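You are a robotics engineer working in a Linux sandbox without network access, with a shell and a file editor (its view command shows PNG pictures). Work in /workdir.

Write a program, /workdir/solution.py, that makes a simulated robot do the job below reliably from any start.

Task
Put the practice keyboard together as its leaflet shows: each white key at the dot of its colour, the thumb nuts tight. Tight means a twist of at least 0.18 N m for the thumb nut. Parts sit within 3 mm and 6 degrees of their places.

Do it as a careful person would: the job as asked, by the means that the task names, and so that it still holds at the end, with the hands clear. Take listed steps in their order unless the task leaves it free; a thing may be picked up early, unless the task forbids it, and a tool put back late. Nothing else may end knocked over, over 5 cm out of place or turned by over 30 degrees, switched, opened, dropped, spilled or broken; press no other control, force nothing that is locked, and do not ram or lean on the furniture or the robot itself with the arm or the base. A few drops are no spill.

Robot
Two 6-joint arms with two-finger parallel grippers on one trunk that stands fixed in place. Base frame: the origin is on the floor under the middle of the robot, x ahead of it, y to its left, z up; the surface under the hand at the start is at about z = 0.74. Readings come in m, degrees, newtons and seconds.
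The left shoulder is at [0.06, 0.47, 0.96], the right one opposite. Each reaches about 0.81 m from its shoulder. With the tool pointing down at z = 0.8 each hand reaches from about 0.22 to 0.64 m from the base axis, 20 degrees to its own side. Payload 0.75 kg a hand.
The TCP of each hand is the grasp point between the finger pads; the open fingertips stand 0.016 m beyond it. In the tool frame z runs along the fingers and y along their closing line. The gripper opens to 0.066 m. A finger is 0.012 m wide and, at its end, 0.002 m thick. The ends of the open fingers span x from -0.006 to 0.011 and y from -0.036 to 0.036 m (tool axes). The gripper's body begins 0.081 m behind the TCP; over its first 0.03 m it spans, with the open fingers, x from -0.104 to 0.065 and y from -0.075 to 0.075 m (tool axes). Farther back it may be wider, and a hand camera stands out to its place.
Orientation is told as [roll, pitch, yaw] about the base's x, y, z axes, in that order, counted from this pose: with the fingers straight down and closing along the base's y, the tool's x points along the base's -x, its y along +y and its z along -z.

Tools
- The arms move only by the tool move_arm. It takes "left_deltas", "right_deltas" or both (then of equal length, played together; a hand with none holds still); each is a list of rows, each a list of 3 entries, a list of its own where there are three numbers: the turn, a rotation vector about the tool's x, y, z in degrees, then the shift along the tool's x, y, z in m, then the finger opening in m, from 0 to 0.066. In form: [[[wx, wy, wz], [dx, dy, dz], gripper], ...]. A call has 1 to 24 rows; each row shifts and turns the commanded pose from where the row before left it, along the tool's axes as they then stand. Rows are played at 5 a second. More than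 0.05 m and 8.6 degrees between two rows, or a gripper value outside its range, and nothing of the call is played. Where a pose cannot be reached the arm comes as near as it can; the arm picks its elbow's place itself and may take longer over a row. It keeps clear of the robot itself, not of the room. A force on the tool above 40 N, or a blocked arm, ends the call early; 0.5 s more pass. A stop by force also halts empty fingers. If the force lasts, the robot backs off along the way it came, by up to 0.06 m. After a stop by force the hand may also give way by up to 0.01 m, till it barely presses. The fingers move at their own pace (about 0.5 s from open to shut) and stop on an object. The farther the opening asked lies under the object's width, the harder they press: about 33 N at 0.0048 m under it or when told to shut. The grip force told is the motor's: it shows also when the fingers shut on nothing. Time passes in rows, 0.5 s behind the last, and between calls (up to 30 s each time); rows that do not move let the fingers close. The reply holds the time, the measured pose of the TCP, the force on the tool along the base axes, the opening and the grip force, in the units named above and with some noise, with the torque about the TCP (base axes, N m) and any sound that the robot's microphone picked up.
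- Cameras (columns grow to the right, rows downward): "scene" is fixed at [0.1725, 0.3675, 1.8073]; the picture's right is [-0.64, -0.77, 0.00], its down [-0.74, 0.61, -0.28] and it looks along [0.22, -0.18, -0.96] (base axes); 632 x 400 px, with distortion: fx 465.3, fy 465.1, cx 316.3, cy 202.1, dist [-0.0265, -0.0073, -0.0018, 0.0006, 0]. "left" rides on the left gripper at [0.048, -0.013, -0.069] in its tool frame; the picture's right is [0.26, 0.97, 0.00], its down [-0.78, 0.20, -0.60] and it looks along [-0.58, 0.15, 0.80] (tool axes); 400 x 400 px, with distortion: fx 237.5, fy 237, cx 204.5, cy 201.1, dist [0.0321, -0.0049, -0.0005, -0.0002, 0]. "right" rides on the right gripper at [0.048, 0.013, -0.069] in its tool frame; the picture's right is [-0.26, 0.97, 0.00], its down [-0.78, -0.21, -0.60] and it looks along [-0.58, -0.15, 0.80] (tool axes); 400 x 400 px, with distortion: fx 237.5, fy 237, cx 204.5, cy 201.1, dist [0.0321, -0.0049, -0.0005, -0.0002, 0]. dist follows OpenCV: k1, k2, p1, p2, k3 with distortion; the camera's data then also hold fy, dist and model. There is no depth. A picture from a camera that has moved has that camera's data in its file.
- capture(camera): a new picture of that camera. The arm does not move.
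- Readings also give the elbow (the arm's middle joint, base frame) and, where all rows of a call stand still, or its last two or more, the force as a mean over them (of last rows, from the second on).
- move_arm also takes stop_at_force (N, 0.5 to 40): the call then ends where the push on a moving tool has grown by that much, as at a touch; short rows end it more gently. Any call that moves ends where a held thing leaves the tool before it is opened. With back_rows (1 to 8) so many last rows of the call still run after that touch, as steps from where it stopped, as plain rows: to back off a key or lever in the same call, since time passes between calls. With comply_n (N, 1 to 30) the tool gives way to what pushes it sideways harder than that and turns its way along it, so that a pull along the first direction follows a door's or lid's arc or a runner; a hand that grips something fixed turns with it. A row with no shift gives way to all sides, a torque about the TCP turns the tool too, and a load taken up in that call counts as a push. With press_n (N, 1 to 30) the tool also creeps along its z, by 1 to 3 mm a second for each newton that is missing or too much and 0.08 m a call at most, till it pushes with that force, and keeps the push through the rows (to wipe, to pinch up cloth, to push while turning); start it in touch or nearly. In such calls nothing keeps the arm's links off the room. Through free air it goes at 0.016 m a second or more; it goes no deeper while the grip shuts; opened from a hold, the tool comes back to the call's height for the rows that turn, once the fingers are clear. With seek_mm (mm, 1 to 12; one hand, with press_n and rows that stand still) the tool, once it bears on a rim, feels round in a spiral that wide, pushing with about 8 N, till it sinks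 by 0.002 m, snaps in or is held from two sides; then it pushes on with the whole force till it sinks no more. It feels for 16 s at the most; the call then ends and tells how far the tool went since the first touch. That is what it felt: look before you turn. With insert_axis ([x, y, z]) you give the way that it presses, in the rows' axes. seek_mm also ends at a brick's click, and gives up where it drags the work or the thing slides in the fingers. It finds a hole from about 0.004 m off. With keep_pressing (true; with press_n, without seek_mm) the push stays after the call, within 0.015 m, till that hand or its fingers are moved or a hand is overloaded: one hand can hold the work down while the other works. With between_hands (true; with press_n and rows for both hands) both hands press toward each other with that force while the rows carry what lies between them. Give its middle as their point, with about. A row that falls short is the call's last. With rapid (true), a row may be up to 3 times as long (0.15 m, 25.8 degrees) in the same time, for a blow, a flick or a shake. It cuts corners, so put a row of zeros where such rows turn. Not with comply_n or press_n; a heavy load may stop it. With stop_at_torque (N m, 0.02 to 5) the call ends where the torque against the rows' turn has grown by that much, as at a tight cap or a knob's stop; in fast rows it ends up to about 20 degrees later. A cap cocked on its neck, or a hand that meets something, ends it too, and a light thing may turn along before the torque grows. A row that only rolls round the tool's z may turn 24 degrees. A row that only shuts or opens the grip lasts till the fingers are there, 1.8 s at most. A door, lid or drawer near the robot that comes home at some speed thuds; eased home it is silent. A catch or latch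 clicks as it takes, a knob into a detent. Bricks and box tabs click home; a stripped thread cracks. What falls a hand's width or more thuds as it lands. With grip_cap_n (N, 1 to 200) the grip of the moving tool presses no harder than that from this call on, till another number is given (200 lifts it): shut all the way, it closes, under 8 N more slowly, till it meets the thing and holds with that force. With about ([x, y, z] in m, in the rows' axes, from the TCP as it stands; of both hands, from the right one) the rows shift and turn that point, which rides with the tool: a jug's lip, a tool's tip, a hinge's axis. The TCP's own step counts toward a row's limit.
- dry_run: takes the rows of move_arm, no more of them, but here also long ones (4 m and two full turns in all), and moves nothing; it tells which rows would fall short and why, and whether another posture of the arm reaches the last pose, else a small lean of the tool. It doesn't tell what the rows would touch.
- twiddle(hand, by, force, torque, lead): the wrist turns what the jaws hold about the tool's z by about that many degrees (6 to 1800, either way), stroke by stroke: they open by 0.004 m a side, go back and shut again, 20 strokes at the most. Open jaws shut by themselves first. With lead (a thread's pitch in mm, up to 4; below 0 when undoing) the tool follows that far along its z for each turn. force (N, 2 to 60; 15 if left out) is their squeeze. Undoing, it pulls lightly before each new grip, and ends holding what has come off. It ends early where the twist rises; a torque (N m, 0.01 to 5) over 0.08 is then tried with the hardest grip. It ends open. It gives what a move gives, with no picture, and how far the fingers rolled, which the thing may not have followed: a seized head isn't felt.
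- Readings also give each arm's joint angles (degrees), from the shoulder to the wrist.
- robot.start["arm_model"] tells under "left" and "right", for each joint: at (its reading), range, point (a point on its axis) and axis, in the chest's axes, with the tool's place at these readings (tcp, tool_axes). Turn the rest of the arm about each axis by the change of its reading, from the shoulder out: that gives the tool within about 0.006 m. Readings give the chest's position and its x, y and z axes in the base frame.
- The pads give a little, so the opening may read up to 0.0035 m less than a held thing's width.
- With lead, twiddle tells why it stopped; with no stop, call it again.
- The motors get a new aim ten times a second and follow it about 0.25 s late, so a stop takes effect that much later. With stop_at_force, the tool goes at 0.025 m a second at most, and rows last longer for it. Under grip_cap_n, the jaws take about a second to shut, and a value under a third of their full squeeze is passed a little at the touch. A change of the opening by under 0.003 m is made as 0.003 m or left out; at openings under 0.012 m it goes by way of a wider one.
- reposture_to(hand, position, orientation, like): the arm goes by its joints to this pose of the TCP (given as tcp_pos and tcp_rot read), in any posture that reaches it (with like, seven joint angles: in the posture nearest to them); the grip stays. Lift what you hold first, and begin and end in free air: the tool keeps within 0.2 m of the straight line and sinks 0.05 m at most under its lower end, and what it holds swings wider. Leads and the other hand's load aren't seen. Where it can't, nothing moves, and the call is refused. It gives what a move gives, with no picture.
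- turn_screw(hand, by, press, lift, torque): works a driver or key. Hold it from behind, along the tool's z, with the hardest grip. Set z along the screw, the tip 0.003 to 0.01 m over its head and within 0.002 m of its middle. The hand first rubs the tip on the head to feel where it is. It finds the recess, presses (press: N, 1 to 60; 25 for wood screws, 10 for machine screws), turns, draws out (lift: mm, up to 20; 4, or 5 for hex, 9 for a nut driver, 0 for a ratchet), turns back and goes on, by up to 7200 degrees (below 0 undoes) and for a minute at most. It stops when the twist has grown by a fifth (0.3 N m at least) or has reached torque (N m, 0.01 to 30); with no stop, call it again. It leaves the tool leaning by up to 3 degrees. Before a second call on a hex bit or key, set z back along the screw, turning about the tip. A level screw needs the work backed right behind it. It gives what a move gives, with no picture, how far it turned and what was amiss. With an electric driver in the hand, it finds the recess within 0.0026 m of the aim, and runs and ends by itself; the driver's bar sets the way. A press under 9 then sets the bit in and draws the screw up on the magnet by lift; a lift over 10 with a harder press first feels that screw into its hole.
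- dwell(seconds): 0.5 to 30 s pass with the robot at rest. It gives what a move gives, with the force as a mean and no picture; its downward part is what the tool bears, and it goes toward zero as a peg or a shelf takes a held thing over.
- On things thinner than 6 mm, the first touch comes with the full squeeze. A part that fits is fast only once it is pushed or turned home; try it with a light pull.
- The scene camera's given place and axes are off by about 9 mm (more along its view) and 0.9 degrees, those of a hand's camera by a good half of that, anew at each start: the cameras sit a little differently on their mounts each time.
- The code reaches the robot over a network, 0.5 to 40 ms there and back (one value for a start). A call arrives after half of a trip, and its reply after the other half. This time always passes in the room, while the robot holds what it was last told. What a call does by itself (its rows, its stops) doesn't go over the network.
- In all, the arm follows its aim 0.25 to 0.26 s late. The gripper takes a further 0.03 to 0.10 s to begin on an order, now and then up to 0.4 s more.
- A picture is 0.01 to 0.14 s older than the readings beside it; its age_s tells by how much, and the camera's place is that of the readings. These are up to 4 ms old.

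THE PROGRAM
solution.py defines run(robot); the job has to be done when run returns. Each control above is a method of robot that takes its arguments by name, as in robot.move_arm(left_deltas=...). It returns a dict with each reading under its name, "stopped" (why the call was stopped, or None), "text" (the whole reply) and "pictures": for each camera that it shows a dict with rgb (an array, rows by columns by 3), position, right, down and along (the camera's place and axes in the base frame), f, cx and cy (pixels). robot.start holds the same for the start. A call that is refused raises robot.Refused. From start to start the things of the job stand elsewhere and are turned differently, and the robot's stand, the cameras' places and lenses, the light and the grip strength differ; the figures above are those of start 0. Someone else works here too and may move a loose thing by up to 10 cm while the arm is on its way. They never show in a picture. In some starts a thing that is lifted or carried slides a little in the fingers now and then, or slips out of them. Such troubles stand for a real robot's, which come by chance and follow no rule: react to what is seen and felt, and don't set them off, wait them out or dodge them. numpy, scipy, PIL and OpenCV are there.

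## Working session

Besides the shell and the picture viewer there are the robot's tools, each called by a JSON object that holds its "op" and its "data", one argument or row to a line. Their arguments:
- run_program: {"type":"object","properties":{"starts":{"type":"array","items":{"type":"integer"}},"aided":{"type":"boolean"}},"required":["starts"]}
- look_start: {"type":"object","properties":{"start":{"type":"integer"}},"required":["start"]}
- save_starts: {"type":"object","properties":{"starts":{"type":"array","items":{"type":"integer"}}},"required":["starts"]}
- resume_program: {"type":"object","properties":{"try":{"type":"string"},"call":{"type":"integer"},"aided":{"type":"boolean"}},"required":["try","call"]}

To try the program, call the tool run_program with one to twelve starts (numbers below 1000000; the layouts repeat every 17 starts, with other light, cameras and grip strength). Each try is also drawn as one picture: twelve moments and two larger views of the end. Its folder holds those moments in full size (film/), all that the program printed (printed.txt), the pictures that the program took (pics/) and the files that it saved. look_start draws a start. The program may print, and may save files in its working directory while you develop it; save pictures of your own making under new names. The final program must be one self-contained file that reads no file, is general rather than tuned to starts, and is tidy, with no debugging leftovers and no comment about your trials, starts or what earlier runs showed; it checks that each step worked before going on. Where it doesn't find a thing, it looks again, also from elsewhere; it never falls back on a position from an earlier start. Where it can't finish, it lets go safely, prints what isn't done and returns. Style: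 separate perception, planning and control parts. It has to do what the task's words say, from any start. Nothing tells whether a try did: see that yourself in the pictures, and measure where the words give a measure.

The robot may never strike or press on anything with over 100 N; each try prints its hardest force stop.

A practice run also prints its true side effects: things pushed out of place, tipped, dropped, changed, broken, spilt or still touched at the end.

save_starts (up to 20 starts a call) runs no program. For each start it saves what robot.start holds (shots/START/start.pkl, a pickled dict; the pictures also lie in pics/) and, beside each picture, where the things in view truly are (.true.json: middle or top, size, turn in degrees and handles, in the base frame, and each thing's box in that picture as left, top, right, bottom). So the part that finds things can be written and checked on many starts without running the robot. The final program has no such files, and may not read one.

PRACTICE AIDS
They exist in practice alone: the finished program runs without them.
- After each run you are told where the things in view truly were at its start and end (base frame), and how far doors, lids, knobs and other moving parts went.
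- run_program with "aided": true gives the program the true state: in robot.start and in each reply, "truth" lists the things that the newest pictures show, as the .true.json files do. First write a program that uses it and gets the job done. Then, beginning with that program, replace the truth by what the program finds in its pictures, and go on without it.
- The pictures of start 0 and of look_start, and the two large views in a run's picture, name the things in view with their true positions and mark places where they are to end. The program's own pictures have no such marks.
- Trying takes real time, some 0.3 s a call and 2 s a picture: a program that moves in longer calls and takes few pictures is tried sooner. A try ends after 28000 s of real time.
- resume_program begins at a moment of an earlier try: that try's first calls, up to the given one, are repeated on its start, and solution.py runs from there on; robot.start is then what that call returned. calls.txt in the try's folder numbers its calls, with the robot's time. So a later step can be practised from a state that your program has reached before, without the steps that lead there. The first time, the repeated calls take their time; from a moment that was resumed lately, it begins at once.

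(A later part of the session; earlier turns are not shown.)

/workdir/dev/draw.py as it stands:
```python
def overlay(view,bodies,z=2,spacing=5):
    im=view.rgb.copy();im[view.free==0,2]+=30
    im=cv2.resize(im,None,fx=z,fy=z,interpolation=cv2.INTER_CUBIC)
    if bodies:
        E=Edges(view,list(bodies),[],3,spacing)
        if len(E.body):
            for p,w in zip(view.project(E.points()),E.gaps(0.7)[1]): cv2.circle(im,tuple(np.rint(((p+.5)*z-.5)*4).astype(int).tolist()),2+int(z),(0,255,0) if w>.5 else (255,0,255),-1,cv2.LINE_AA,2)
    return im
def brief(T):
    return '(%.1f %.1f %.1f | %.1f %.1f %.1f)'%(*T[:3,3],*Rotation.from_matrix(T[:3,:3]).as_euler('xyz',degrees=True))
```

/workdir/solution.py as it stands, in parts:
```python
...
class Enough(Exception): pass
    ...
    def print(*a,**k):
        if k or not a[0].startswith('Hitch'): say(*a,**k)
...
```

{"op": "run_program", "data": {
  "starts": [613,614,615,617,618,620,621,622,624,625,627,628]
}}

```text
start 613: the program ran to its end; ended at 1842 s after 985 calls; force stops 0; side effects: none; picture: runs/042_start613/film.png
truly, at the start (base frame, m): key bed middle [0.43, 0.1, 0.791], turned -90.0 degrees; do key middle [0.44, 0.427, 0.758], turned -90.0 degrees; re key middle [0.44, 0.298, 0.758], turned -90.0 degrees; mi key middle [0.48, 0.516, 0.758], turned 84.0 degrees; fa key middle [0.44, 0.255, 0.758], turned -90.0 degrees; sol key middle [0.44, 0.384, 0.758], turned -90.0 degrees; la key middle [0.44, 0.47, 0.758], turned -90.0 degrees; si key middle [0.44, 0.341, 0.758], turned -90.0 degrees; sharp key middle [0.515, -0.052, 0.763], turned -97.0 degrees; sharp key middle [0.453, -0.091, 0.763], turned -90.0 degrees; sharp key middle [0.489, -0.133, 0.763], turned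 84.0 degrees; sharp key middle [0.453, -0.169, 0.763], turned -90.0 degrees; sharp key middle [0.453, -0.208, 0.763], turned -90.0 degrees; cheek block middle [0.44, -0.256, 0.767], turned -90.0 degrees; cheek block middle [0.311, -0.32, 0.767], turned -94.0 degrees; key stop rail middle [0.265, 0.239, 0.757], turned -94.0 degrees
truly, at the end (base frame, m): key bed middle [0.43, 0.099, 0.791], turned -90.0 degrees; do key middle [0.441, 0.17, 0.785], turned -90.0 degrees; re key middle [0.44, 0.147, 0.785], turned -90.0 degrees; mi key middle [0.44, 0.123, 0.785], turned -90.0 degrees; fa key middle [0.44, 0.1, 0.785], turned -90.0 degrees; sol key middle [0.439, 0.076, 0.785], turned -90.0 degrees; la key middle [0.439, 0.053, 0.785], turned -90.0 degrees; si key middle [0.44, 0.029, 0.785], turned -89.0 degrees; sharp key middle [0.462, 0.161, 0.79], turned -90.0 degrees; sharp key middle [0.464, 0.064, 0.79], turned -89.0 degrees; sharp key middle [0.464, 0.038, 0.79], turned -90.0 degrees; sharp key middle [0.463, 0.091, 0.79], turned -89.0 degrees; sharp key middle [0.463, 0.133, 0.79], turned -90.0 degrees; cheek block middle [0.44, 0.001, 0.784], turned -90.0 degrees; cheek block middle [0.439, 0.197, 0.784], turned -90.0 degrees; key stop rail middle [0.48, 0.099, 0.81], turned 90.0 degrees
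A nut holds against 0.34 N m, and is seen 1.4 mm from its place.
A nut holds against 0.46 N m, and is seen 1.0 mm from its place.
The keyboard is put together, and both nuts are tight.

start 614: the program ran to its end; ended at 2539 s after 1220 calls; force stops 0; side effects: none; picture: runs/042_start614/film.png
truly, at the start (base frame, m): key bed middle [0.531, 0.068, 0.791], turned -88.0 degrees; do key middle [0.53, 0.395, 0.758], turned -88.0 degrees; re key middle [0.535, 0.266, 0.758], turned -88.0 degrees; mi key middle [0.596, 0.496, 0.758], turned -99.0 degrees; fa key middle [0.536, 0.223, 0.758], turned -88.0 degrees; sol key middle [0.532, 0.352, 0.758], turned -88.0 degrees; la key middle [0.529, 0.438, 0.758], turned -88.0 degrees; si key middle [0.533, 0.309, 0.758], turned -88.0 degrees; sharp key middle [0.599, -0.085, 0.763], turned 93.0 degrees; sharp key middle [0.56, -0.123, 0.763], turned -88.0 degrees; sharp key middle [0.562, -0.162, 0.763], turned -88.0 degrees; sharp key middle [0.553, -0.192, 0.763], turned 95.0 degrees; sharp key middle [0.564, -0.24, 0.763], turned -88.0 degrees; cheek block middle [0.553, -0.288, 0.767], turned -88.0 degrees; cheek block middle [0.555, -0.341, 0.767], turned -88.0 degrees; key stop rail middle [0.32, 0.289, 0.757], turned -84.0 degrees
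truly, at the end (base frame, m): key bed middle [0.533, 0.062, 0.791], turned -88.0 degrees; do key middle [0.541, 0.133, 0.785], turned -88.0 degrees; re key middle [0.542, 0.11, 0.785], turned -88.0 degrees; mi key middle [0.542, 0.086, 0.785], turned -88.0 degrees; fa key middle [0.544, 0.063, 0.785], turned -88.0 degrees; sol key middle [0.544, 0.039, 0.785], turned -88.0 degrees; la key middle [0.545, 0.016, 0.785], turned -88.0 degrees; si key middle [0.545, -0.008, 0.785], turned -88.0 degrees; sharp key middle [0.569, 0.001, 0.79], turned -88.0 degrees; sharp key middle [0.569, 0.028, 0.79], turned -88.0 degrees; sharp key middle [0.566, 0.055, 0.79], turned -88.0 degrees; sharp key middle [0.564, 0.124, 0.79], turned -88.0 degrees; sharp key middle [0.564, 0.096, 0.79], turned -88.0 degrees; cheek block middle [0.546, -0.035, 0.784], turned -89.0 degrees; cheek block middle [0.541, 0.16, 0.784], turned -88.0 degrees; key stop rail middle [0.583, 0.064, 0.81], turned -88.0 degrees
A nut holds against 0.37 N m, and is seen 0.8 mm from its place.
A nut holds against 0.38 N m, and is seen 2.3 mm from its place.
The keyboard is put together, and both nuts are tight.

start 615: the program ran to its end; ended at 1585 s after 879 calls; force stops 0; side effects: none; picture: runs/042_start615/film.png
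truly, at the start (base frame, m): key bed middle [0.448, -0.048, 0.791], turned -92.0 degrees; do key middle [0.468, 0.279, 0.758], turned -92.0 degrees; re key middle [0.464, 0.15, 0.758], turned -92.0 degrees; mi key middle [0.47, 0.365, 0.758], turned -92.0 degrees; fa key middle [0.463, 0.107, 0.758], turned -92.0 degrees; sol key middle [0.466, 0.236, 0.758], turned -92.0 degrees; la key middle [0.446, 0.327, 0.758], turned -90.0 degrees; si key middle [0.465, 0.193, 0.758], turned -92.0 degrees; sharp key middle [0.467, -0.2, 0.763], turned -92.0 degrees; sharp key middle [0.466, -0.239, 0.763], turned -92.0 degrees; sharp key middle [0.465, -0.278, 0.763], turned -92.0 degrees; sharp key middle [0.463, -0.317, 0.763], turned -92.0 degrees; sharp key middle [0.462, -0.356, 0.763], turned -92.0 degrees; cheek block middle [0.421, -0.407, 0.767], turned 90.0 degrees; cheek block middle [0.446, -0.457, 0.767], turned -92.0 degrees; key stop rail middle [0.245, 0.185, 0.757], turned -97.0 degrees
truly, at the end (base frame, m): key bed middle [0.447, -0.047, 0.791], turned -92.0 degrees; do key middle [0.459, 0.023, 0.785], turned -92.0 degrees; re key middle [0.458, 0.0, 0.785], turned -92.0 degrees; mi key middle [0.456, -0.024, 0.785], turned -92.0 degrees; fa key middle [0.456, -0.048, 0.785], turned -92.0 degrees; sol key middle [0.456, -0.071, 0.785], turned -92.0 degrees; la key middle [0.455, -0.095, 0.785], turned -92.0 degrees; si key middle [0.455, -0.118, 0.785], turned -92.0 degrees; sharp key middle [0.477, -0.084, 0.79], turned -92.0 degrees; sharp key middle [0.479, -0.057, 0.79], turned -92.0 degrees; sharp key middle [0.482, -0.016, 0.79], turned -91.0 degrees; sharp key middle [0.481, 0.013, 0.79], turned -92.0 degrees; sharp key middle [0.478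, -0.111, 0.79], turned -92.0 degrees; cheek block middle [0.46, 0.05, 0.784], turned -92.0 degrees; cheek block middle [0.454, -0.146, 0.784], turned -92.0 degrees; key stop rail middle [0.497, -0.049, 0.81], turned -91.0 degrees
A nut holds against 0.42 N m, and is seen 1.1 mm from its place.
A nut holds against 0.40 N m, and is seen 0.6 mm from its place.
The keyboard is put together, and both nuts are tight.

start 617: the program ran to its end; ended at 1642 s after 882 calls; force stops 0; side effects: none; picture: runs/042_start617/film.png
truly, at the start (base frame, m): key bed middle [0.43, 0.1, 0.791], turned -90.0 degrees; do key middle [0.44, 0.427, 0.758], turned -90.0 degrees; re key middle [0.44, 0.298, 0.758], turned -90.0 degrees; mi key middle [0.44, 0.513, 0.758], turned -90.0 degrees; fa key middle [0.44, 0.255, 0.758], turned -90.0 degrees; sol key middle [0.44, 0.384, 0.758], turned -90.0 degrees; la key middle [0.44, 0.47, 0.758], turned -90.0 degrees; si key middle [0.44, 0.341, 0.758], turned -90.0 degrees; sharp key middle [0.453, -0.052, 0.763], turned -90.0 degrees; sharp key middle [0.453, -0.091, 0.763], turned -90.0 degrees; sharp key middle [0.453, -0.13, 0.763], turned -90.0 degrees; sharp key middle [0.453, -0.169, 0.763], turned -90.0 degrees; sharp key middle [0.453, -0.208, 0.763], turned -90.0 degrees; cheek block middle [0.265, -0.279, 0.767], turned 2.0 degrees; cheek block middle [0.44, -0.309, 0.767], turned -90.0 degrees; key stop rail middle [0.262, 0.352, 0.757], turned 93.0 degrees
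truly, at the end (base frame, m): key bed middle [0.43, 0.098, 0.791], turned -90.0 degrees; do key middle [0.439, 0.168, 0.785], turned -90.0 degrees; re key middle [0.439, 0.145, 0.785], turned -90.0 degrees; mi key middle [0.439, 0.122, 0.785], turned -90.0 degrees; fa key middle [0.439, 0.098, 0.785], turned -90.0 degrees; sol key middle [0.44, 0.075, 0.785], turned -90.0 degrees; la key middle [0.439, 0.051, 0.785], turned -90.0 degrees; si key middle [0.44, 0.028, 0.785], turned -90.0 degrees; sharp key middle [0.462, 0.159, 0.79], turned -90.0 degrees; sharp key middle [0.463, 0.036, 0.79], turned -90.0 degrees; sharp key middle [0.463, 0.063, 0.79], turned -90.0 degrees; sharp key middle [0.463, 0.09, 0.79], turned -90.0 degrees; sharp key middle [0.462, 0.131, 0.79], turned -90.0 degrees; cheek block middle [0.439, 0.195, 0.784], turned -89.0 degrees; cheek block middle [0.44, 0.0, 0.784], turned -90.0 degrees; key stop rail middle [0.48, 0.099, 0.81], turned 90.0 degrees
A nut holds against 0.29 N m, and is seen 0.3 mm from its place.
A nut holds against 0.27 N m, and is seen 0.7 mm from its place.
The keyboard is put together, and both nuts are tight.

start 618: the program ran to its end; ended at 1709 s after 888 calls; force stops 0; side effects: none; picture: runs/042_start618/film.png
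truly, at the start (base frame, m): key bed middle [0.449, 0.056, 0.791], turned -89.0 degrees; do key middle [0.455, 0.383, 0.758], turned -89.0 degrees; re key middle [0.457, 0.254, 0.758], turned -89.0 degrees; mi key middle [0.454, 0.469, 0.758], turned -89.0 degrees; fa key middle [0.457, 0.211, 0.758], turned -89.0 degrees; sol key middle [0.455, 0.34, 0.758], turned -89.0 degrees; la key middle [0.454, 0.426, 0.758], turned -89.0 degrees; si key middle [0.456, 0.297, 0.758], turned -89.0 degrees; sharp key middle [0.474, -0.096, 0.763], turned -89.0 degrees; sharp key middle [0.475, -0.135, 0.763], turned -89.0 degrees; sharp key middle [0.475, -0.174, 0.763], turned -89.0 degrees; sharp key middle [0.476, -0.213, 0.763], turned -89.0 degrees; sharp key middle [0.476, -0.252, 0.763], turned -89.0 degrees; cheek block middle [0.464, -0.3, 0.767], turned -89.0 degrees; cheek block middle [0.464, -0.353, 0.767], turned -89.0 degrees; key stop rail middle [0.288, 0.446, 0.757], turned 110.0 degrees
truly, at the end (base frame, m): key bed middle [0.451, 0.057, 0.791], turned -88.0 degrees; do key middle [0.459, 0.127, 0.785], turned -88.0 degrees; re key middle [0.46, 0.104, 0.785], turned -88.0 degrees; mi key middle [0.461, 0.08, 0.785], turned -88.0 degrees; fa key middle [0.461, 0.057, 0.785], turned -88.0 degrees; sol key middle [0.461, 0.034, 0.785], turned -89.0 degrees; la key middle [0.462, 0.011, 0.785], turned -89.0 degrees; si key middle [0.464, -0.014, 0.785], turned -88.0 degrees; sharp key middle [0.485, -0.004, 0.79], turned -89.0 degrees; sharp key middle [0.484, 0.022, 0.79], turned -88.0 degrees; sharp key middle [0.484, 0.049, 0.79], turned -88.0 degrees; sharp key middle [0.483, 0.119, 0.79], turned -88.0 degrees; sharp key middle [0.482, 0.091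, 0.79], turned -88.0 degrees; cheek block middle [0.464, -0.041, 0.784], turned -88.0 degrees; cheek block middle [0.458, 0.155, 0.784], turned -88.0 degrees; key stop rail middle [0.501, 0.058, 0.81], turned 91.0 degrees
A nut holds against 0.39 N m, and is seen 0.7 mm from its place.
A nut holds against 0.47 N m, and is seen 1.5 mm from its place.
The keyboard is put together, and both nuts are tight.

start 620: the program ran to its end; ended at 1692 s after 926 calls; force stops 0; side effects: none; picture: runs/042_start620/film.png
truly, at the start (base frame, m): key bed middle [0.437, 0.025, 0.791], turned -90.0 degrees; do key middle [0.445, 0.352, 0.758], turned -90.0 degrees; re key middle [0.446, 0.223, 0.758], turned -90.0 degrees; mi key middle [0.444, 0.438, 0.758], turned -90.0 degrees; fa key middle [0.446, 0.18, 0.758], turned -90.0 degrees; sol key middle [0.445, 0.309, 0.758], turned -90.0 degrees; la key middle [0.445, 0.395, 0.758], turned -90.0 degrees; si key middle [0.446, 0.266, 0.758], turned -90.0 degrees; sharp key middle [0.461, -0.127, 0.763], turned -90.0 degrees; sharp key middle [0.452, -0.161, 0.763], turned -89.0 degrees; sharp key middle [0.462, -0.205, 0.763], turned -90.0 degrees; sharp key middle [0.462, -0.244, 0.763], turned -90.0 degrees; sharp key middle [0.463, -0.283, 0.763], turned -90.0 degrees; cheek block middle [0.47, -0.33, 0.767], turned 82.0 degrees; cheek block middle [0.519, -0.392, 0.767], turned 90.0 degrees; key stop rail middle [0.218, 0.097, 0.756], turned -99.0 degrees
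truly, at the end (base frame, m): key bed middle [0.438, 0.024, 0.791], turned -91.0 degrees; do key middle [0.448, 0.094, 0.785], turned -90.0 degrees; re key middle [0.45, 0.071, 0.785], turned -91.0 degrees; mi key middle [0.448, 0.047, 0.785], turned -91.0 degrees; fa key middle [0.447, 0.023, 0.785], turned -90.0 degrees; sol key middle [0.448, 0.0, 0.785], turned -91.0 degrees; la key middle [0.448, -0.023, 0.785], turned -91.0 degrees; si key middle [0.448, -0.047, 0.785], turned -91.0 degrees; sharp key middle [0.471, -0.012, 0.79], turned -91.0 degrees; sharp key middle [0.471, 0.015, 0.79], turned -91.0 degrees; sharp key middle [0.472, 0.085, 0.79], turned -91.0 degrees; sharp key middle [0.471, 0.056, 0.79], turned -91.0 degrees; sharp key middle [0.471, -0.038, 0.79], turned -91.0 degrees; cheek block middle [0.449, 0.121, 0.784], turned -91.0 degrees; cheek block middle [0.446, -0.075, 0.784], turned -91.0 degrees; key stop rail middle [0.489, 0.022, 0.81], turned -91.0 degrees
A nut holds against 0.35 N m, and is seen 0.5 mm from its place.
A nut holds against 0.30 N m, and is seen 1.6 mm from its place.
The keyboard is put together, and both nuts are tight.

start 621: the program ran to its end; ended at 1508 s after 845 calls; force stops 0; side effects: none; picture: runs/042_start621/film.png
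truly, at the start (base frame, m): key bed middle [0.428, -0.013, 0.791], turned -88.0 degrees; do key middle [0.429, 0.314, 0.758], turned -88.0 degrees; re key middle [0.433, 0.185, 0.758], turned -88.0 degrees; mi key middle [0.441, 0.402, 0.758], turned -89.0 degrees; fa key middle [0.434, 0.142, 0.758], turned -88.0 degrees; sol key middle [0.431, 0.271, 0.758], turned -88.0 degrees; la key middle [0.428, 0.357, 0.758], turned -88.0 degrees; si key middle [0.432, 0.228, 0.758], turned -88.0 degrees; sharp key middle [0.456, -0.164, 0.763], turned -88.0 degrees; sharp key middle [0.457, -0.203, 0.763], turned -88.0 degrees; sharp key middle [0.433, -0.242, 0.763], turned -86.0 degrees; sharp key middle [0.459, -0.281, 0.763], turned -88.0 degrees; sharp key middle [0.46, -0.32, 0.763], turned -88.0 degrees; cheek block middle [0.448, -0.369, 0.767], turned -88.0 degrees; cheek block middle [0.45, -0.422, 0.767], turned -88.0 degrees; key stop rail middle [0.25, 0.235, 0.757], turned 103.0 degrees
truly, at the end (base frame, m): key bed middle [0.426, -0.016, 0.791], turned -89.0 degrees; do key middle [0.437, 0.054, 0.785], turned -89.0 degrees; re key middle [0.435, 0.031, 0.785], turned -89.0 degrees; mi key middle [0.435, 0.007, 0.785], turned -89.0 degrees; fa key middle [0.436, -0.016, 0.785], turned -89.0 degrees; sol key middle [0.437, -0.039, 0.785], turned -89.0 degrees; la key middle [0.437, -0.063, 0.785], turned -89.0 degrees; si key middle [0.438, -0.087, 0.785], turned -89.0 degrees; sharp key middle [0.46, -0.077, 0.79], turned -89.0 degrees; sharp key middle [0.46, -0.024, 0.79], turned -89.0 degrees; sharp key middle [0.46, -0.05, 0.79], turned -89.0 degrees; sharp key middle [0.458, 0.018, 0.79], turned -89.0 degrees; sharp key middle [0.458, 0.046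, 0.79], turned -89.0 degrees; cheek block middle [0.437, -0.114, 0.784], turned -89.0 degrees; cheek block middle [0.435, 0.082, 0.784], turned -89.0 degrees; key stop rail middle [0.476, -0.014, 0.81], turned -89.0 degrees
A nut holds against 0.32 N m, and is seen 0.1 mm from its place.
A nut holds against 0.33 N m, and is seen 1.2 mm from its place.
The keyboard is put together, and both nuts are tight.

start 622: the program ran to its end; ended at 1525 s after 837 calls; force stops 0; side effects: none; picture: runs/042_start622/film.png
truly, at the start (base frame, m): key bed middle [0.415, 0.013, 0.791], turned -90.0 degrees; do key middle [0.425, 0.34, 0.758], turned -90.0 degrees; re key middle [0.425, 0.211, 0.758], turned -90.0 degrees; mi key middle [0.432, 0.429, 0.758], turned 95.0 degrees; fa key middle [0.425, 0.168, 0.758], turned -90.0 degrees; sol key middle [0.425, 0.297, 0.758], turned -90.0 degrees; la key middle [0.425, 0.383, 0.758], turned -90.0 degrees; si key middle [0.425, 0.254, 0.758], turned -90.0 degrees; sharp key middle [0.438, -0.139, 0.763], turned -90.0 degrees; sharp key middle [0.438, -0.178, 0.763], turned -90.0 degrees; sharp key middle [0.438, -0.217, 0.763], turned -90.0 degrees; sharp key middle [0.438, -0.256, 0.763], turned -90.0 degrees; sharp key middle [0.47, -0.308, 0.763], turned 92.0 degrees; cheek block middle [0.425, -0.343, 0.767], turned -90.0 degrees; cheek block middle [0.425, -0.396, 0.767], turned -90.0 degrees; key stop rail middle [0.25, 0.293, 0.757], turned -90.0 degrees
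truly, at the end (base frame, m): key bed middle [0.417, 0.013, 0.791], turned -90.0 degrees; do key middle [0.427, 0.084, 0.785], turned -91.0 degrees; re key middle [0.427, 0.061, 0.785], turned -91.0 degrees; mi key middle [0.426, 0.036, 0.785], turned -90.0 degrees; fa key middle [0.427, 0.013, 0.785], turned -90.0 degrees; sol key middle [0.426, -0.01, 0.785], turned -90.0 degrees; la key middle [0.427, -0.034, 0.785], turned -90.0 degrees; si key middle [0.427, -0.058, 0.785], turned -90.0 degrees; sharp key middle [0.451, -0.022, 0.79], turned -90.0 degrees; sharp key middle [0.451, 0.005, 0.79], turned -90.0 degrees; sharp key middle [0.449, 0.046, 0.79], turned -90.0 degrees; sharp key middle [0.451, 0.074, 0.79], turned -91.0 degrees; sharp key middle [0.449, -0.049, 0.79], turned -90.0 degrees; cheek block middle [0.426, -0.085, 0.784], turned -90.0 degrees; cheek block middle [0.427, 0.11, 0.784], turned -90.0 degrees; key stop rail middle [0.467, 0.014, 0.81], turned -90.0 degrees
A nut holds against 0.32 N m, and is seen 0.4 mm from its place.
A nut holds against 0.39 N m, and is seen 1.3 mm from its place.
The keyboard is put together, and both nuts are tight.

start 624: the program ran to its end; ended at 1572 s after 855 calls; force stops 0; side effects: none; picture: runs/042_start624/film.png
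truly, at the start (base frame, m): key bed middle [0.421, 0.036, 0.791], turned -90.0 degrees; do key middle [0.429, 0.363, 0.758], turned -90.0 degrees; re key middle [0.43, 0.234, 0.758], turned -90.0 degrees; mi key middle [0.429, 0.449, 0.758], turned -90.0 degrees; fa key middle [0.431, 0.191, 0.758], turned -90.0 degrees; sol key middle [0.43, 0.32, 0.758], turned -90.0 degrees; la key middle [0.429, 0.406, 0.758], turned -90.0 degrees; si key middle [0.43, 0.277, 0.758], turned -90.0 degrees; sharp key middle [0.445, -0.116, 0.763], turned -90.0 degrees; sharp key middle [0.446, -0.155, 0.763], turned -90.0 degrees; sharp key middle [0.501, -0.186, 0.763], turned -86.0 degrees; sharp key middle [0.446, -0.233, 0.763], turned -90.0 degrees; sharp key middle [0.446, -0.272, 0.763], turned -90.0 degrees; cheek block middle [0.434, -0.32, 0.767], turned -90.0 degrees; cheek block middle [0.498, -0.366, 0.767], turned 87.0 degrees; key stop rail middle [0.255, 0.315, 0.757], turned -90.0 degrees
truly, at the end (base frame, m): key bed middle [0.423, 0.035, 0.791], turned -89.0 degrees; do key middle [0.431, 0.106, 0.785], turned -90.0 degrees; re key middle [0.431, 0.082, 0.785], turned -90.0 degrees; mi key middle [0.432, 0.059, 0.785], turned -90.0 degrees; fa key middle [0.432, 0.035, 0.785], turned -90.0 degrees; sol key middle [0.433, 0.011, 0.785], turned -89.0 degrees; la key middle [0.434, -0.012, 0.785], turned -89.0 degrees; si key middle [0.434, -0.036, 0.785], turned -89.0 degrees; sharp key middle [0.457, -0.027, 0.79], turned -89.0 degrees; sharp key middle [0.456, 0.027, 0.79], turned -89.0 degrees; sharp key middle [0.457, 0.0, 0.79], turned -89.0 degrees; sharp key middle [0.455, 0.096, 0.79], turned -89.0 degrees; sharp key middle [0.454, 0.068,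 0.79], turned -90.0 degrees; cheek block middle [0.431, 0.132, 0.784], turned -90.0 degrees; cheek block middle [0.433, -0.063, 0.784], turned -89.0 degrees; key stop rail middle [0.472, 0.035, 0.81], turned -89.0 degrees
A nut holds against 0.33 N m, and is seen 0.5 mm from its place.
A nut holds against 0.40 N m, and is seen 2.0 mm from its place.
The keyboard is put together, and both nuts are tight.

start 625: the program ran to its end; ended at 1994 s after 1016 calls; force stops 0; side effects: none; picture: runs/042_start625/film.png
truly, at the start (base frame, m): key bed middle [0.486, 0.07, 0.791], turned -89.0 degrees; do key middle [0.49, 0.397, 0.758], turned -89.0 degrees; re key middle [0.492, 0.268, 0.758], turned -89.0 degrees; mi key middle [0.488, 0.483, 0.758], turned -89.0 degrees; fa key middle [0.493, 0.225, 0.758], turned -89.0 degrees; sol key middle [0.491, 0.354, 0.758], turned -89.0 degrees; la key middle [0.489, 0.44, 0.758], turned -89.0 degrees; si key middle [0.491, 0.311, 0.758], turned -89.0 degrees; sharp key middle [0.512, -0.082, 0.763], turned -89.0 degrees; sharp key middle [0.517, -0.11, 0.763], turned 91.0 degrees; sharp key middle [0.513, -0.16, 0.763], turned -89.0 degrees; sharp key middle [0.514, -0.199, 0.763], turned -89.0 degrees; sharp key middle [0.515, -0.238, 0.763], turned -89.0 degrees; cheek block middle [0.503, -0.286, 0.767], turned -89.0 degrees; cheek block middle [0.504, -0.339, 0.767], turned -89.0 degrees; key stop rail middle [0.28, 0.332, 0.757], turned 107.0 degrees
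truly, at the end (base frame, m): key bed middle [0.49, 0.069, 0.791], turned -87.0 degrees; do key middle [0.498, 0.14, 0.785], turned -87.0 degrees; re key middle [0.497, 0.117, 0.785], turned -88.0 degrees; mi key middle [0.499, 0.093, 0.785], turned -87.0 degrees; fa key middle [0.5, 0.069, 0.785], turned -88.0 degrees; sol key middle [0.5, 0.046, 0.785], turned -88.0 degrees; la key middle [0.502, 0.023, 0.785], turned -88.0 degrees; si key middle [0.503, -0.001, 0.785], turned -88.0 degrees; sharp key middle [0.524, 0.035, 0.79], turned -88.0 degrees; sharp key middle [0.526, 0.008, 0.79], turned -87.0 degrees; sharp key middle [0.523, 0.062, 0.79], turned -87.0 degrees; sharp key middle [0.52, 0.132, 0.79], turned -87.0 degrees; sharp key middle [0.522, 0.103, 0.79], turned -88.0 degrees; cheek block middle [0.495, 0.167, 0.784], turned -87.0 degrees; cheek block middle [0.504, -0.029, 0.784], turned -87.0 degrees; key stop rail middle [0.541, 0.071, 0.81], turned -87.0 degrees
A nut holds against 0.48 N m, and is seen 0.6 mm from its place.
A nut holds against 0.41 N m, and is seen 1.3 mm from its place.
The keyboard is put together, and both nuts are tight.

start 627: the program ran to its end; ended at 1881 s after 978 calls; force stops 0; side effects: none; picture: runs/042_start627/film.png
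truly, at the start (base frame, m): key bed middle [0.483, 0.158, 0.791], turned -90.0 degrees; do key middle [0.492, 0.485, 0.758], turned -90.0 degrees; re key middle [0.492, 0.356, 0.758], turned -90.0 degrees; mi key middle [0.491, 0.571, 0.758], turned -90.0 degrees; fa key middle [0.492, 0.313, 0.758], turned -90.0 degrees; sol key middle [0.492, 0.442, 0.758], turned -90.0 degrees; la key middle [0.491, 0.528, 0.758], turned -90.0 degrees; si key middle [0.492, 0.399, 0.758], turned -90.0 degrees; sharp key middle [0.507, 0.006, 0.763], turned -90.0 degrees; sharp key middle [0.507, -0.033, 0.763], turned -90.0 degrees; sharp key middle [0.507, -0.072, 0.763], turned -90.0 degrees; sharp key middle [0.508, -0.111, 0.763], turned -90.0 degrees; sharp key middle [0.508, -0.15, 0.763], turned -90.0 degrees; cheek block middle [0.495, -0.198, 0.767], turned -90.0 degrees; cheek block middle [0.497, -0.264, 0.767], turned -79.0 degrees; key stop rail middle [0.317, 0.534, 0.757], turned 101.0 degrees
truly, at the end (base frame, m): key bed middle [0.485, 0.154, 0.791], turned -89.0 degrees; do key middle [0.494, 0.225, 0.785], turned -89.0 degrees; re key middle [0.494, 0.202, 0.785], turned -89.0 degrees; mi key middle [0.494, 0.178, 0.785], turned -89.0 degrees; fa key middle [0.495, 0.155, 0.785], turned -89.0 degrees; sol key middle [0.495, 0.131, 0.785], turned -89.0 degrees; la key middle [0.496, 0.108, 0.785], turned -89.0 degrees; si key middle [0.496, 0.084, 0.785], turned -89.0 degrees; sharp key middle [0.518, 0.216, 0.79], turned -89.0 degrees; sharp key middle [0.518, 0.188, 0.79], turned -89.0 degrees; sharp key middle [0.52, 0.093, 0.79], turned -89.0 degrees; sharp key middle [0.519, 0.12, 0.79], turned -89.0 degrees; sharp key middle [0.518, 0.147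, 0.79], turned -89.0 degrees; cheek block middle [0.494, 0.252, 0.784], turned -90.0 degrees; cheek block middle [0.496, 0.057, 0.784], turned -89.0 degrees; key stop rail middle [0.535, 0.155, 0.81], turned -89.0 degrees
A nut holds against 0.41 N m, and is seen 0.5 mm from its place.
A nut holds against 0.59 N m, and is seen 1.4 mm from its place.
The keyboard is put together, and both nuts are tight.

start 628: the program ran to its end; ended at 1652 s after 921 calls; force stops 0; side effects: none; picture: runs/042_start628/film.png
truly, at the start (base frame, m): key bed middle [0.452, 0.005, 0.791], turned -91.0 degrees; do key middle [0.467, 0.332, 0.758], turned -91.0 degrees; re key middle [0.465, 0.203, 0.758], turned -91.0 degrees; mi key middle [0.468, 0.418, 0.758], turned -91.0 degrees; fa key middle [0.464, 0.16, 0.758], turned -91.0 degrees; sol key middle [0.466, 0.289, 0.758], turned -91.0 degrees; la key middle [0.467, 0.375, 0.758], turned -91.0 degrees; si key middle [0.465, 0.246, 0.758], turned -91.0 degrees; sharp key middle [0.499, -0.148, 0.763], turned -90.0 degrees; sharp key middle [0.472, -0.186, 0.763], turned -91.0 degrees; sharp key middle [0.471, -0.225, 0.763], turned -91.0 degrees; sharp key middle [0.47, -0.264, 0.763], turned -91.0 degrees; sharp key middle [0.47, -0.303, 0.763], turned -91.0 degrees; cheek block middle [0.456, -0.351, 0.767], turned -91.0 degrees; cheek block middle [0.455, -0.404, 0.767], turned -91.0 degrees; key stop rail middle [0.305, 0.338, 0.757], turned 100.0 degrees
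truly, at the end (base frame, m): key bed middle [0.447, 0.003, 0.791], turned -91.0 degrees; do key middle [0.459, 0.074, 0.785], turned -92.0 degrees; re key middle [0.459, 0.05, 0.785], turned -91.0 degrees; mi key middle [0.458, 0.026, 0.785], turned -92.0 degrees; fa key middle [0.458, 0.003, 0.785], turned -91.0 degrees; sol key middle [0.457, -0.021, 0.785], turned -91.0 degrees; la key middle [0.457, -0.044, 0.785], turned -91.0 degrees; si key middle [0.456, -0.067, 0.785], turned -91.0 degrees; sharp key middle [0.479, -0.06, 0.79], turned -92.0 degrees; sharp key middle [0.48, -0.033, 0.79], turned -92.0 degrees; sharp key middle [0.481, 0.063, 0.79], turned -91.0 degrees; sharp key middle [0.48, -0.006, 0.79], turned -92.0 degrees; sharp key middle [0.482, 0.035, 0.79], turned -92.0 degrees; cheek block middle [0.454, -0.095, 0.784], turned -91.0 degrees; cheek block middle [0.459, 0.101, 0.784], turned -92.0 degrees; key stop rail middle [0.497, 0.003, 0.81], turned 88.0 degrees
A nut holds against 0.33 N m, and is seen 0.7 mm from its place.
A nut holds against 0.32 N m, and is seen 1.3 mm from its place.
The keyboard is put together, and both nuts are tight.
```

```bash
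cd /workdir; ls; ls runs | tail -20; diff -r src old/src_ctx12c && echo same; grep -E "HITCH|  ! " runs/042_start*/trace.txt | head -60
```

```text
__pycache__
dev
mk.sh
old
pics
runs
shots
solution.py
src
start0
040_start517
040_start520
040_start521
040_start522
040_start523
040_start524
040_start525
041_start416
042_start613
042_start614
042_start615
042_start617
042_start618
042_start620
042_start621
042_start622
042_start624
042_start625
042_start627
042_start628
same
runs/042_start613/trace.txt:313 510s   ! move_arm stopped in row 5 (left hand): the held thing left the tool; the commanded pose is now the measured one stopped in row 5 (left hand): the held thing left the tool; the commanded pose is now the measured one
runs/042_start613/trace.txt:313 510s HITCH fit the sharp has slipped
runs/042_start613/trace.txt:585 976s HITCH fit the rail is not where it was
runs/042_start613/trace.txt:797 1377s   ! move_arm stopped in row 7 (right hand): the held thing left the tool; the commanded pose is now the measured one stopped in row 7 (right hand): the held thing left the tool; the commanded pose is now the measured one
runs/042_start613/trace.txt:797 1377s HITCH fit the nut has slipped
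runs/042_start614/trace.txt:413 697s   ! move_arm stopped in row 6 (right hand): the held thing left the tool; the commanded pose is now the measured one stopped in row 6 (right hand): the held thing left the tool; the commanded pose is now the measured one
runs/042_start614/trace.txt:413 697s HITCH fit the sharp has slipped
runs/042_start614/trace.txt:654 1130s   ! move_arm stopped in row 7 (right hand): the held thing left the tool; the commanded pose is now the measured one stopped in row 7 (right hand): the held thing left the tool; the commanded pose is now the measured one
runs/042_start614/trace.txt:654 1130s HITCH fit the cheek has slipped
runs/042_start617/trace.txt:239 403s   ! move_arm stopped in row 6 (left hand): the held thing left the tool; the commanded pose is now the measured one stopped in row 6 (left hand): the held thing left the tool; the commanded pose is now the measured one
runs/042_start617/trace.txt:239 403s HITCH fit the left arm did not get through
runs/042_start618/trace.txt:437 699s HITCH fit the cheek is not where it was
runs/042_start621/trace.txt:66 134s HITCH fit the do is not where it was
runs/042_start622/trace.txt:147 241s HITCH fit the fa is not where it was
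runs/042_start625/trace.txt:193 320s   ! move_arm stopped in row 7 (left hand): the held thing left the tool; the commanded pose is now the measured one stopped in row 7 (left hand): the held thing left the tool; the commanded pose is now the measured one
runs/042_start625/trace.txt:193 320s HITCH fit the sol has slipped
runs/042_start625/trace.txt:426 711s   ! move_arm stopped in row 7 (right hand): the held thing left the tool; the commanded pose is now the measured one stopped in row 7 (right hand): the held thing left the tool; the commanded pose is now the measured one
runs/042_start625/trace.txt:426 711s HITCH fit the sharp has slipped
runs/042_start625/trace.txt:470 788s   ! move_arm stopped in row 7 (left hand): the held thing left the tool; the commanded pose is now the measured one stopped in row 7 (left hand): the held thing left the tool; the commanded pose is now the measured one
runs/042_start625/trace.txt:470 788s HITCH fit the left arm did not get through
runs/042_start627/trace.txt:70 149s HITCH fit the fingers do not get down to the do
runs/042_start627/trace.txt:289 517s   ! move_arm stopped in row 6 (left hand): the held thing left the tool; the commanded pose is now the measured one stopped in row 6 (left hand): the held thing left the tool; the commanded pose is now the measured one
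runs/042_start627/trace.txt:289 517s HITCH fit the si has slipped
```

```bash
cd /workdir; cat dev/final.py
```

```text
"""Builds the clean solution (to the given path) and lints it."""
import ast,glob,re,sys,builtins,collections,symtable
out=sys.argv[1] if len(sys.argv)>1 else '/tmp/clean.py'
parts=[]
for f in sorted(glob.glob('/workdir/src/*.py')):
    s=open(f).read();L=s.split('\n');drop=set()
    for n in ast.walk(ast.parse(s)):
        if isinstance(n,ast.Expr) and isinstance(n.value,ast.Call) and getattr(n.value.func,'id','').startswith('trace'):
            drop|=set(range(n.lineno-1,n.end_lineno))
    for i,l in enumerate(L):
        if i not in drop and len(l)>120: print('long',f[13:],i+1,len(l))
    parts.append('\n'.join(l for i,l in enumerate(L) if i not in drop).strip('\n'))
s='\n\n\n'.join(parts)+'\n'
s=re.sub(r'\n{4,}','\n\n\n',s)
open(out,'w').write(s)
T=ast.parse(s)
top=symtable.symtable(s,'x','exec');G={x.get_name() for x in top.get_symbols() if x.is_assigned() or x.is_imported() or x.is_namespace()}
def walk(t):
    for x in t.get_symbols():
        if x.is_global() and x.is_referenced() and x.get_name() not in G and not hasattr(builtins,x.get_name()): print('UNDEFINED',t.get_name(),x.get_name())
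    for c in t.get_children(): walk(c)
walk(top)
for fn in ast.walk(T):
    if isinstance(fn,ast.FunctionDef):
        st={n.id for n in ast.walk(fn) if isinstance(n,ast.Name) and isinstance(n.ctx,ast.Store)}|{a.arg for a in fn.args.args}
        ld={n.id for n in ast.walk(fn) if isinstance(n,ast.Name) and isinstance(n.ctx,ast.Load)}
        for v in st-ld-{'_','self'}: print('unused local',fn.name,v)
loads=collections.Counter([n.id for n in ast.walk(T) if isinstance(n,ast.Name) and isinstance(n.ctx,ast.Load)]+[n.attr for n in ast.walk(T) if isinstance(n,ast.Attribute) and isinstance(n.ctx,ast.Load)])
for name in G|{n.name for n in ast.walk(T) if isinstance(n,ast.FunctionDef)}|{n.attr for n in ast.walk(T) if isinstance(n,ast.Attribute) and isinstance(n.ctx,ast.Store)}:
    if not loads[name] and name not in('run','__init__'): print('unused',name)
print(len(s.split('\n')),'lines')
```

```bash
cd /workdir
python3 dev/final.py /workdir/solution.py; cp solution.py old/clean_043.py; python3 -c "import solution; print('ok')"; grep -nE "trace|open\(|pickle|truth|imwrite|start [0-9]|TODO|debug" solution.py | head; grep -n "#" solution.py | head -80
```

```text
2938 lines
ok
16:# ======================================================================
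17:# Rigid motions (4 x 4 matrices; millimetres and radians)
18:# ======================================================================
95:# ======================================================================
96:# The kit: what each part looks like and where it belongs
97:# ======================================================================
99:# Each material's log brightness, red over green and blue over green when it faces up, then the spread of the three.
220:# The bed's frame: x away from the player, y to the left, the origin in the middle of its underside.
221:# A part's frame: x along it, from its front end on, and z up from its underside.
318:# A step of the leaflet: the part, its seat in the bed's frame, and the pins (x, y, top) that it goes on to.
337:# ======================================================================
338:# The arms' geometry
339:# ======================================================================
354:    # Spread of the joints' offsets (degrees), of their sag (degrees per metre of lever) and of the mount (mm, degrees).
418:# A finger's outline from its tip up: z, then its span in x and its thickness, in the tool's frame.
456:# ======================================================================
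457:# Perception: fitting known shapes to the edges in a picture
458:# ======================================================================
583:            # The points of one straight edge err together, so a long edge counts little more than a short one.
616:        # A crease right beside the silhouette can't be told from it.
798:# ======================================================================
799:# Perception: finding the kit's things in pictures
800:# ======================================================================
802:# Patches (material, span in x, span in y) by which each kind of thing shows from above; "-" marks an absent material.
1210:# ======================================================================
1211:# Perception: parts that have fallen on or against other things
1212:# ======================================================================
1214:# The height of each kind of part's centre line, and the stretches (materials, span in x) that this line runs through.
1448:# ======================================================================
1449:# Planning: room to move, and places to look from
1450:# ======================================================================
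1569:# ======================================================================
1570:# Planning: grasps, and which hand takes a part where
1571:# ======================================================================
1573:# The tool's pose in the part's frame, the width between the pads, and what speaks against it in the air and at a seat.
1575:# What speaks against each of some grasps for one arm, and at which of a part's like poses it is best made.
1577:# One arm takes a part, seen as lying at `start`, and brings it to `goal`, which is its seat if `final`.
1579:# One arm turns a nut on its stud clockwise, from a first angle to a last.
1582:# Ways (roll, aside, up) to come at a lying part: square, rolled, and also off its middle where there is little room.
1585:# For each kind of long part: the places along it where it may be held, its width there and the fingertips' height.
1611:        # A cheek that is pushed down far from its stud cocks on it.
1648:    # The robot keeps the hand off its trunk by its own readings.
1921:# ======================================================================
1922:# Control: moving a soft, sticky arm precisely
1923:# ======================================================================
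1928:    # Each joint's usual lag in degrees: by the arm's weight, by friction, and by friction under that weight.
2150:# ======================================================================
2151:# Control: looking around
2152:# ======================================================================
2415:# ======================================================================
2416:# Control: taking, setting down and fitting parts
2417:# ======================================================================
2431:        # Where both pins are equally high, the part is tilted so that it meets the second one later.
2717:    # Twists in N m: one that a running nut doesn't take, and one that is over 0.18 beyond the doubt of a reading.
2806:# ======================================================================
2807:# The job
2808:# ======================================================================
```

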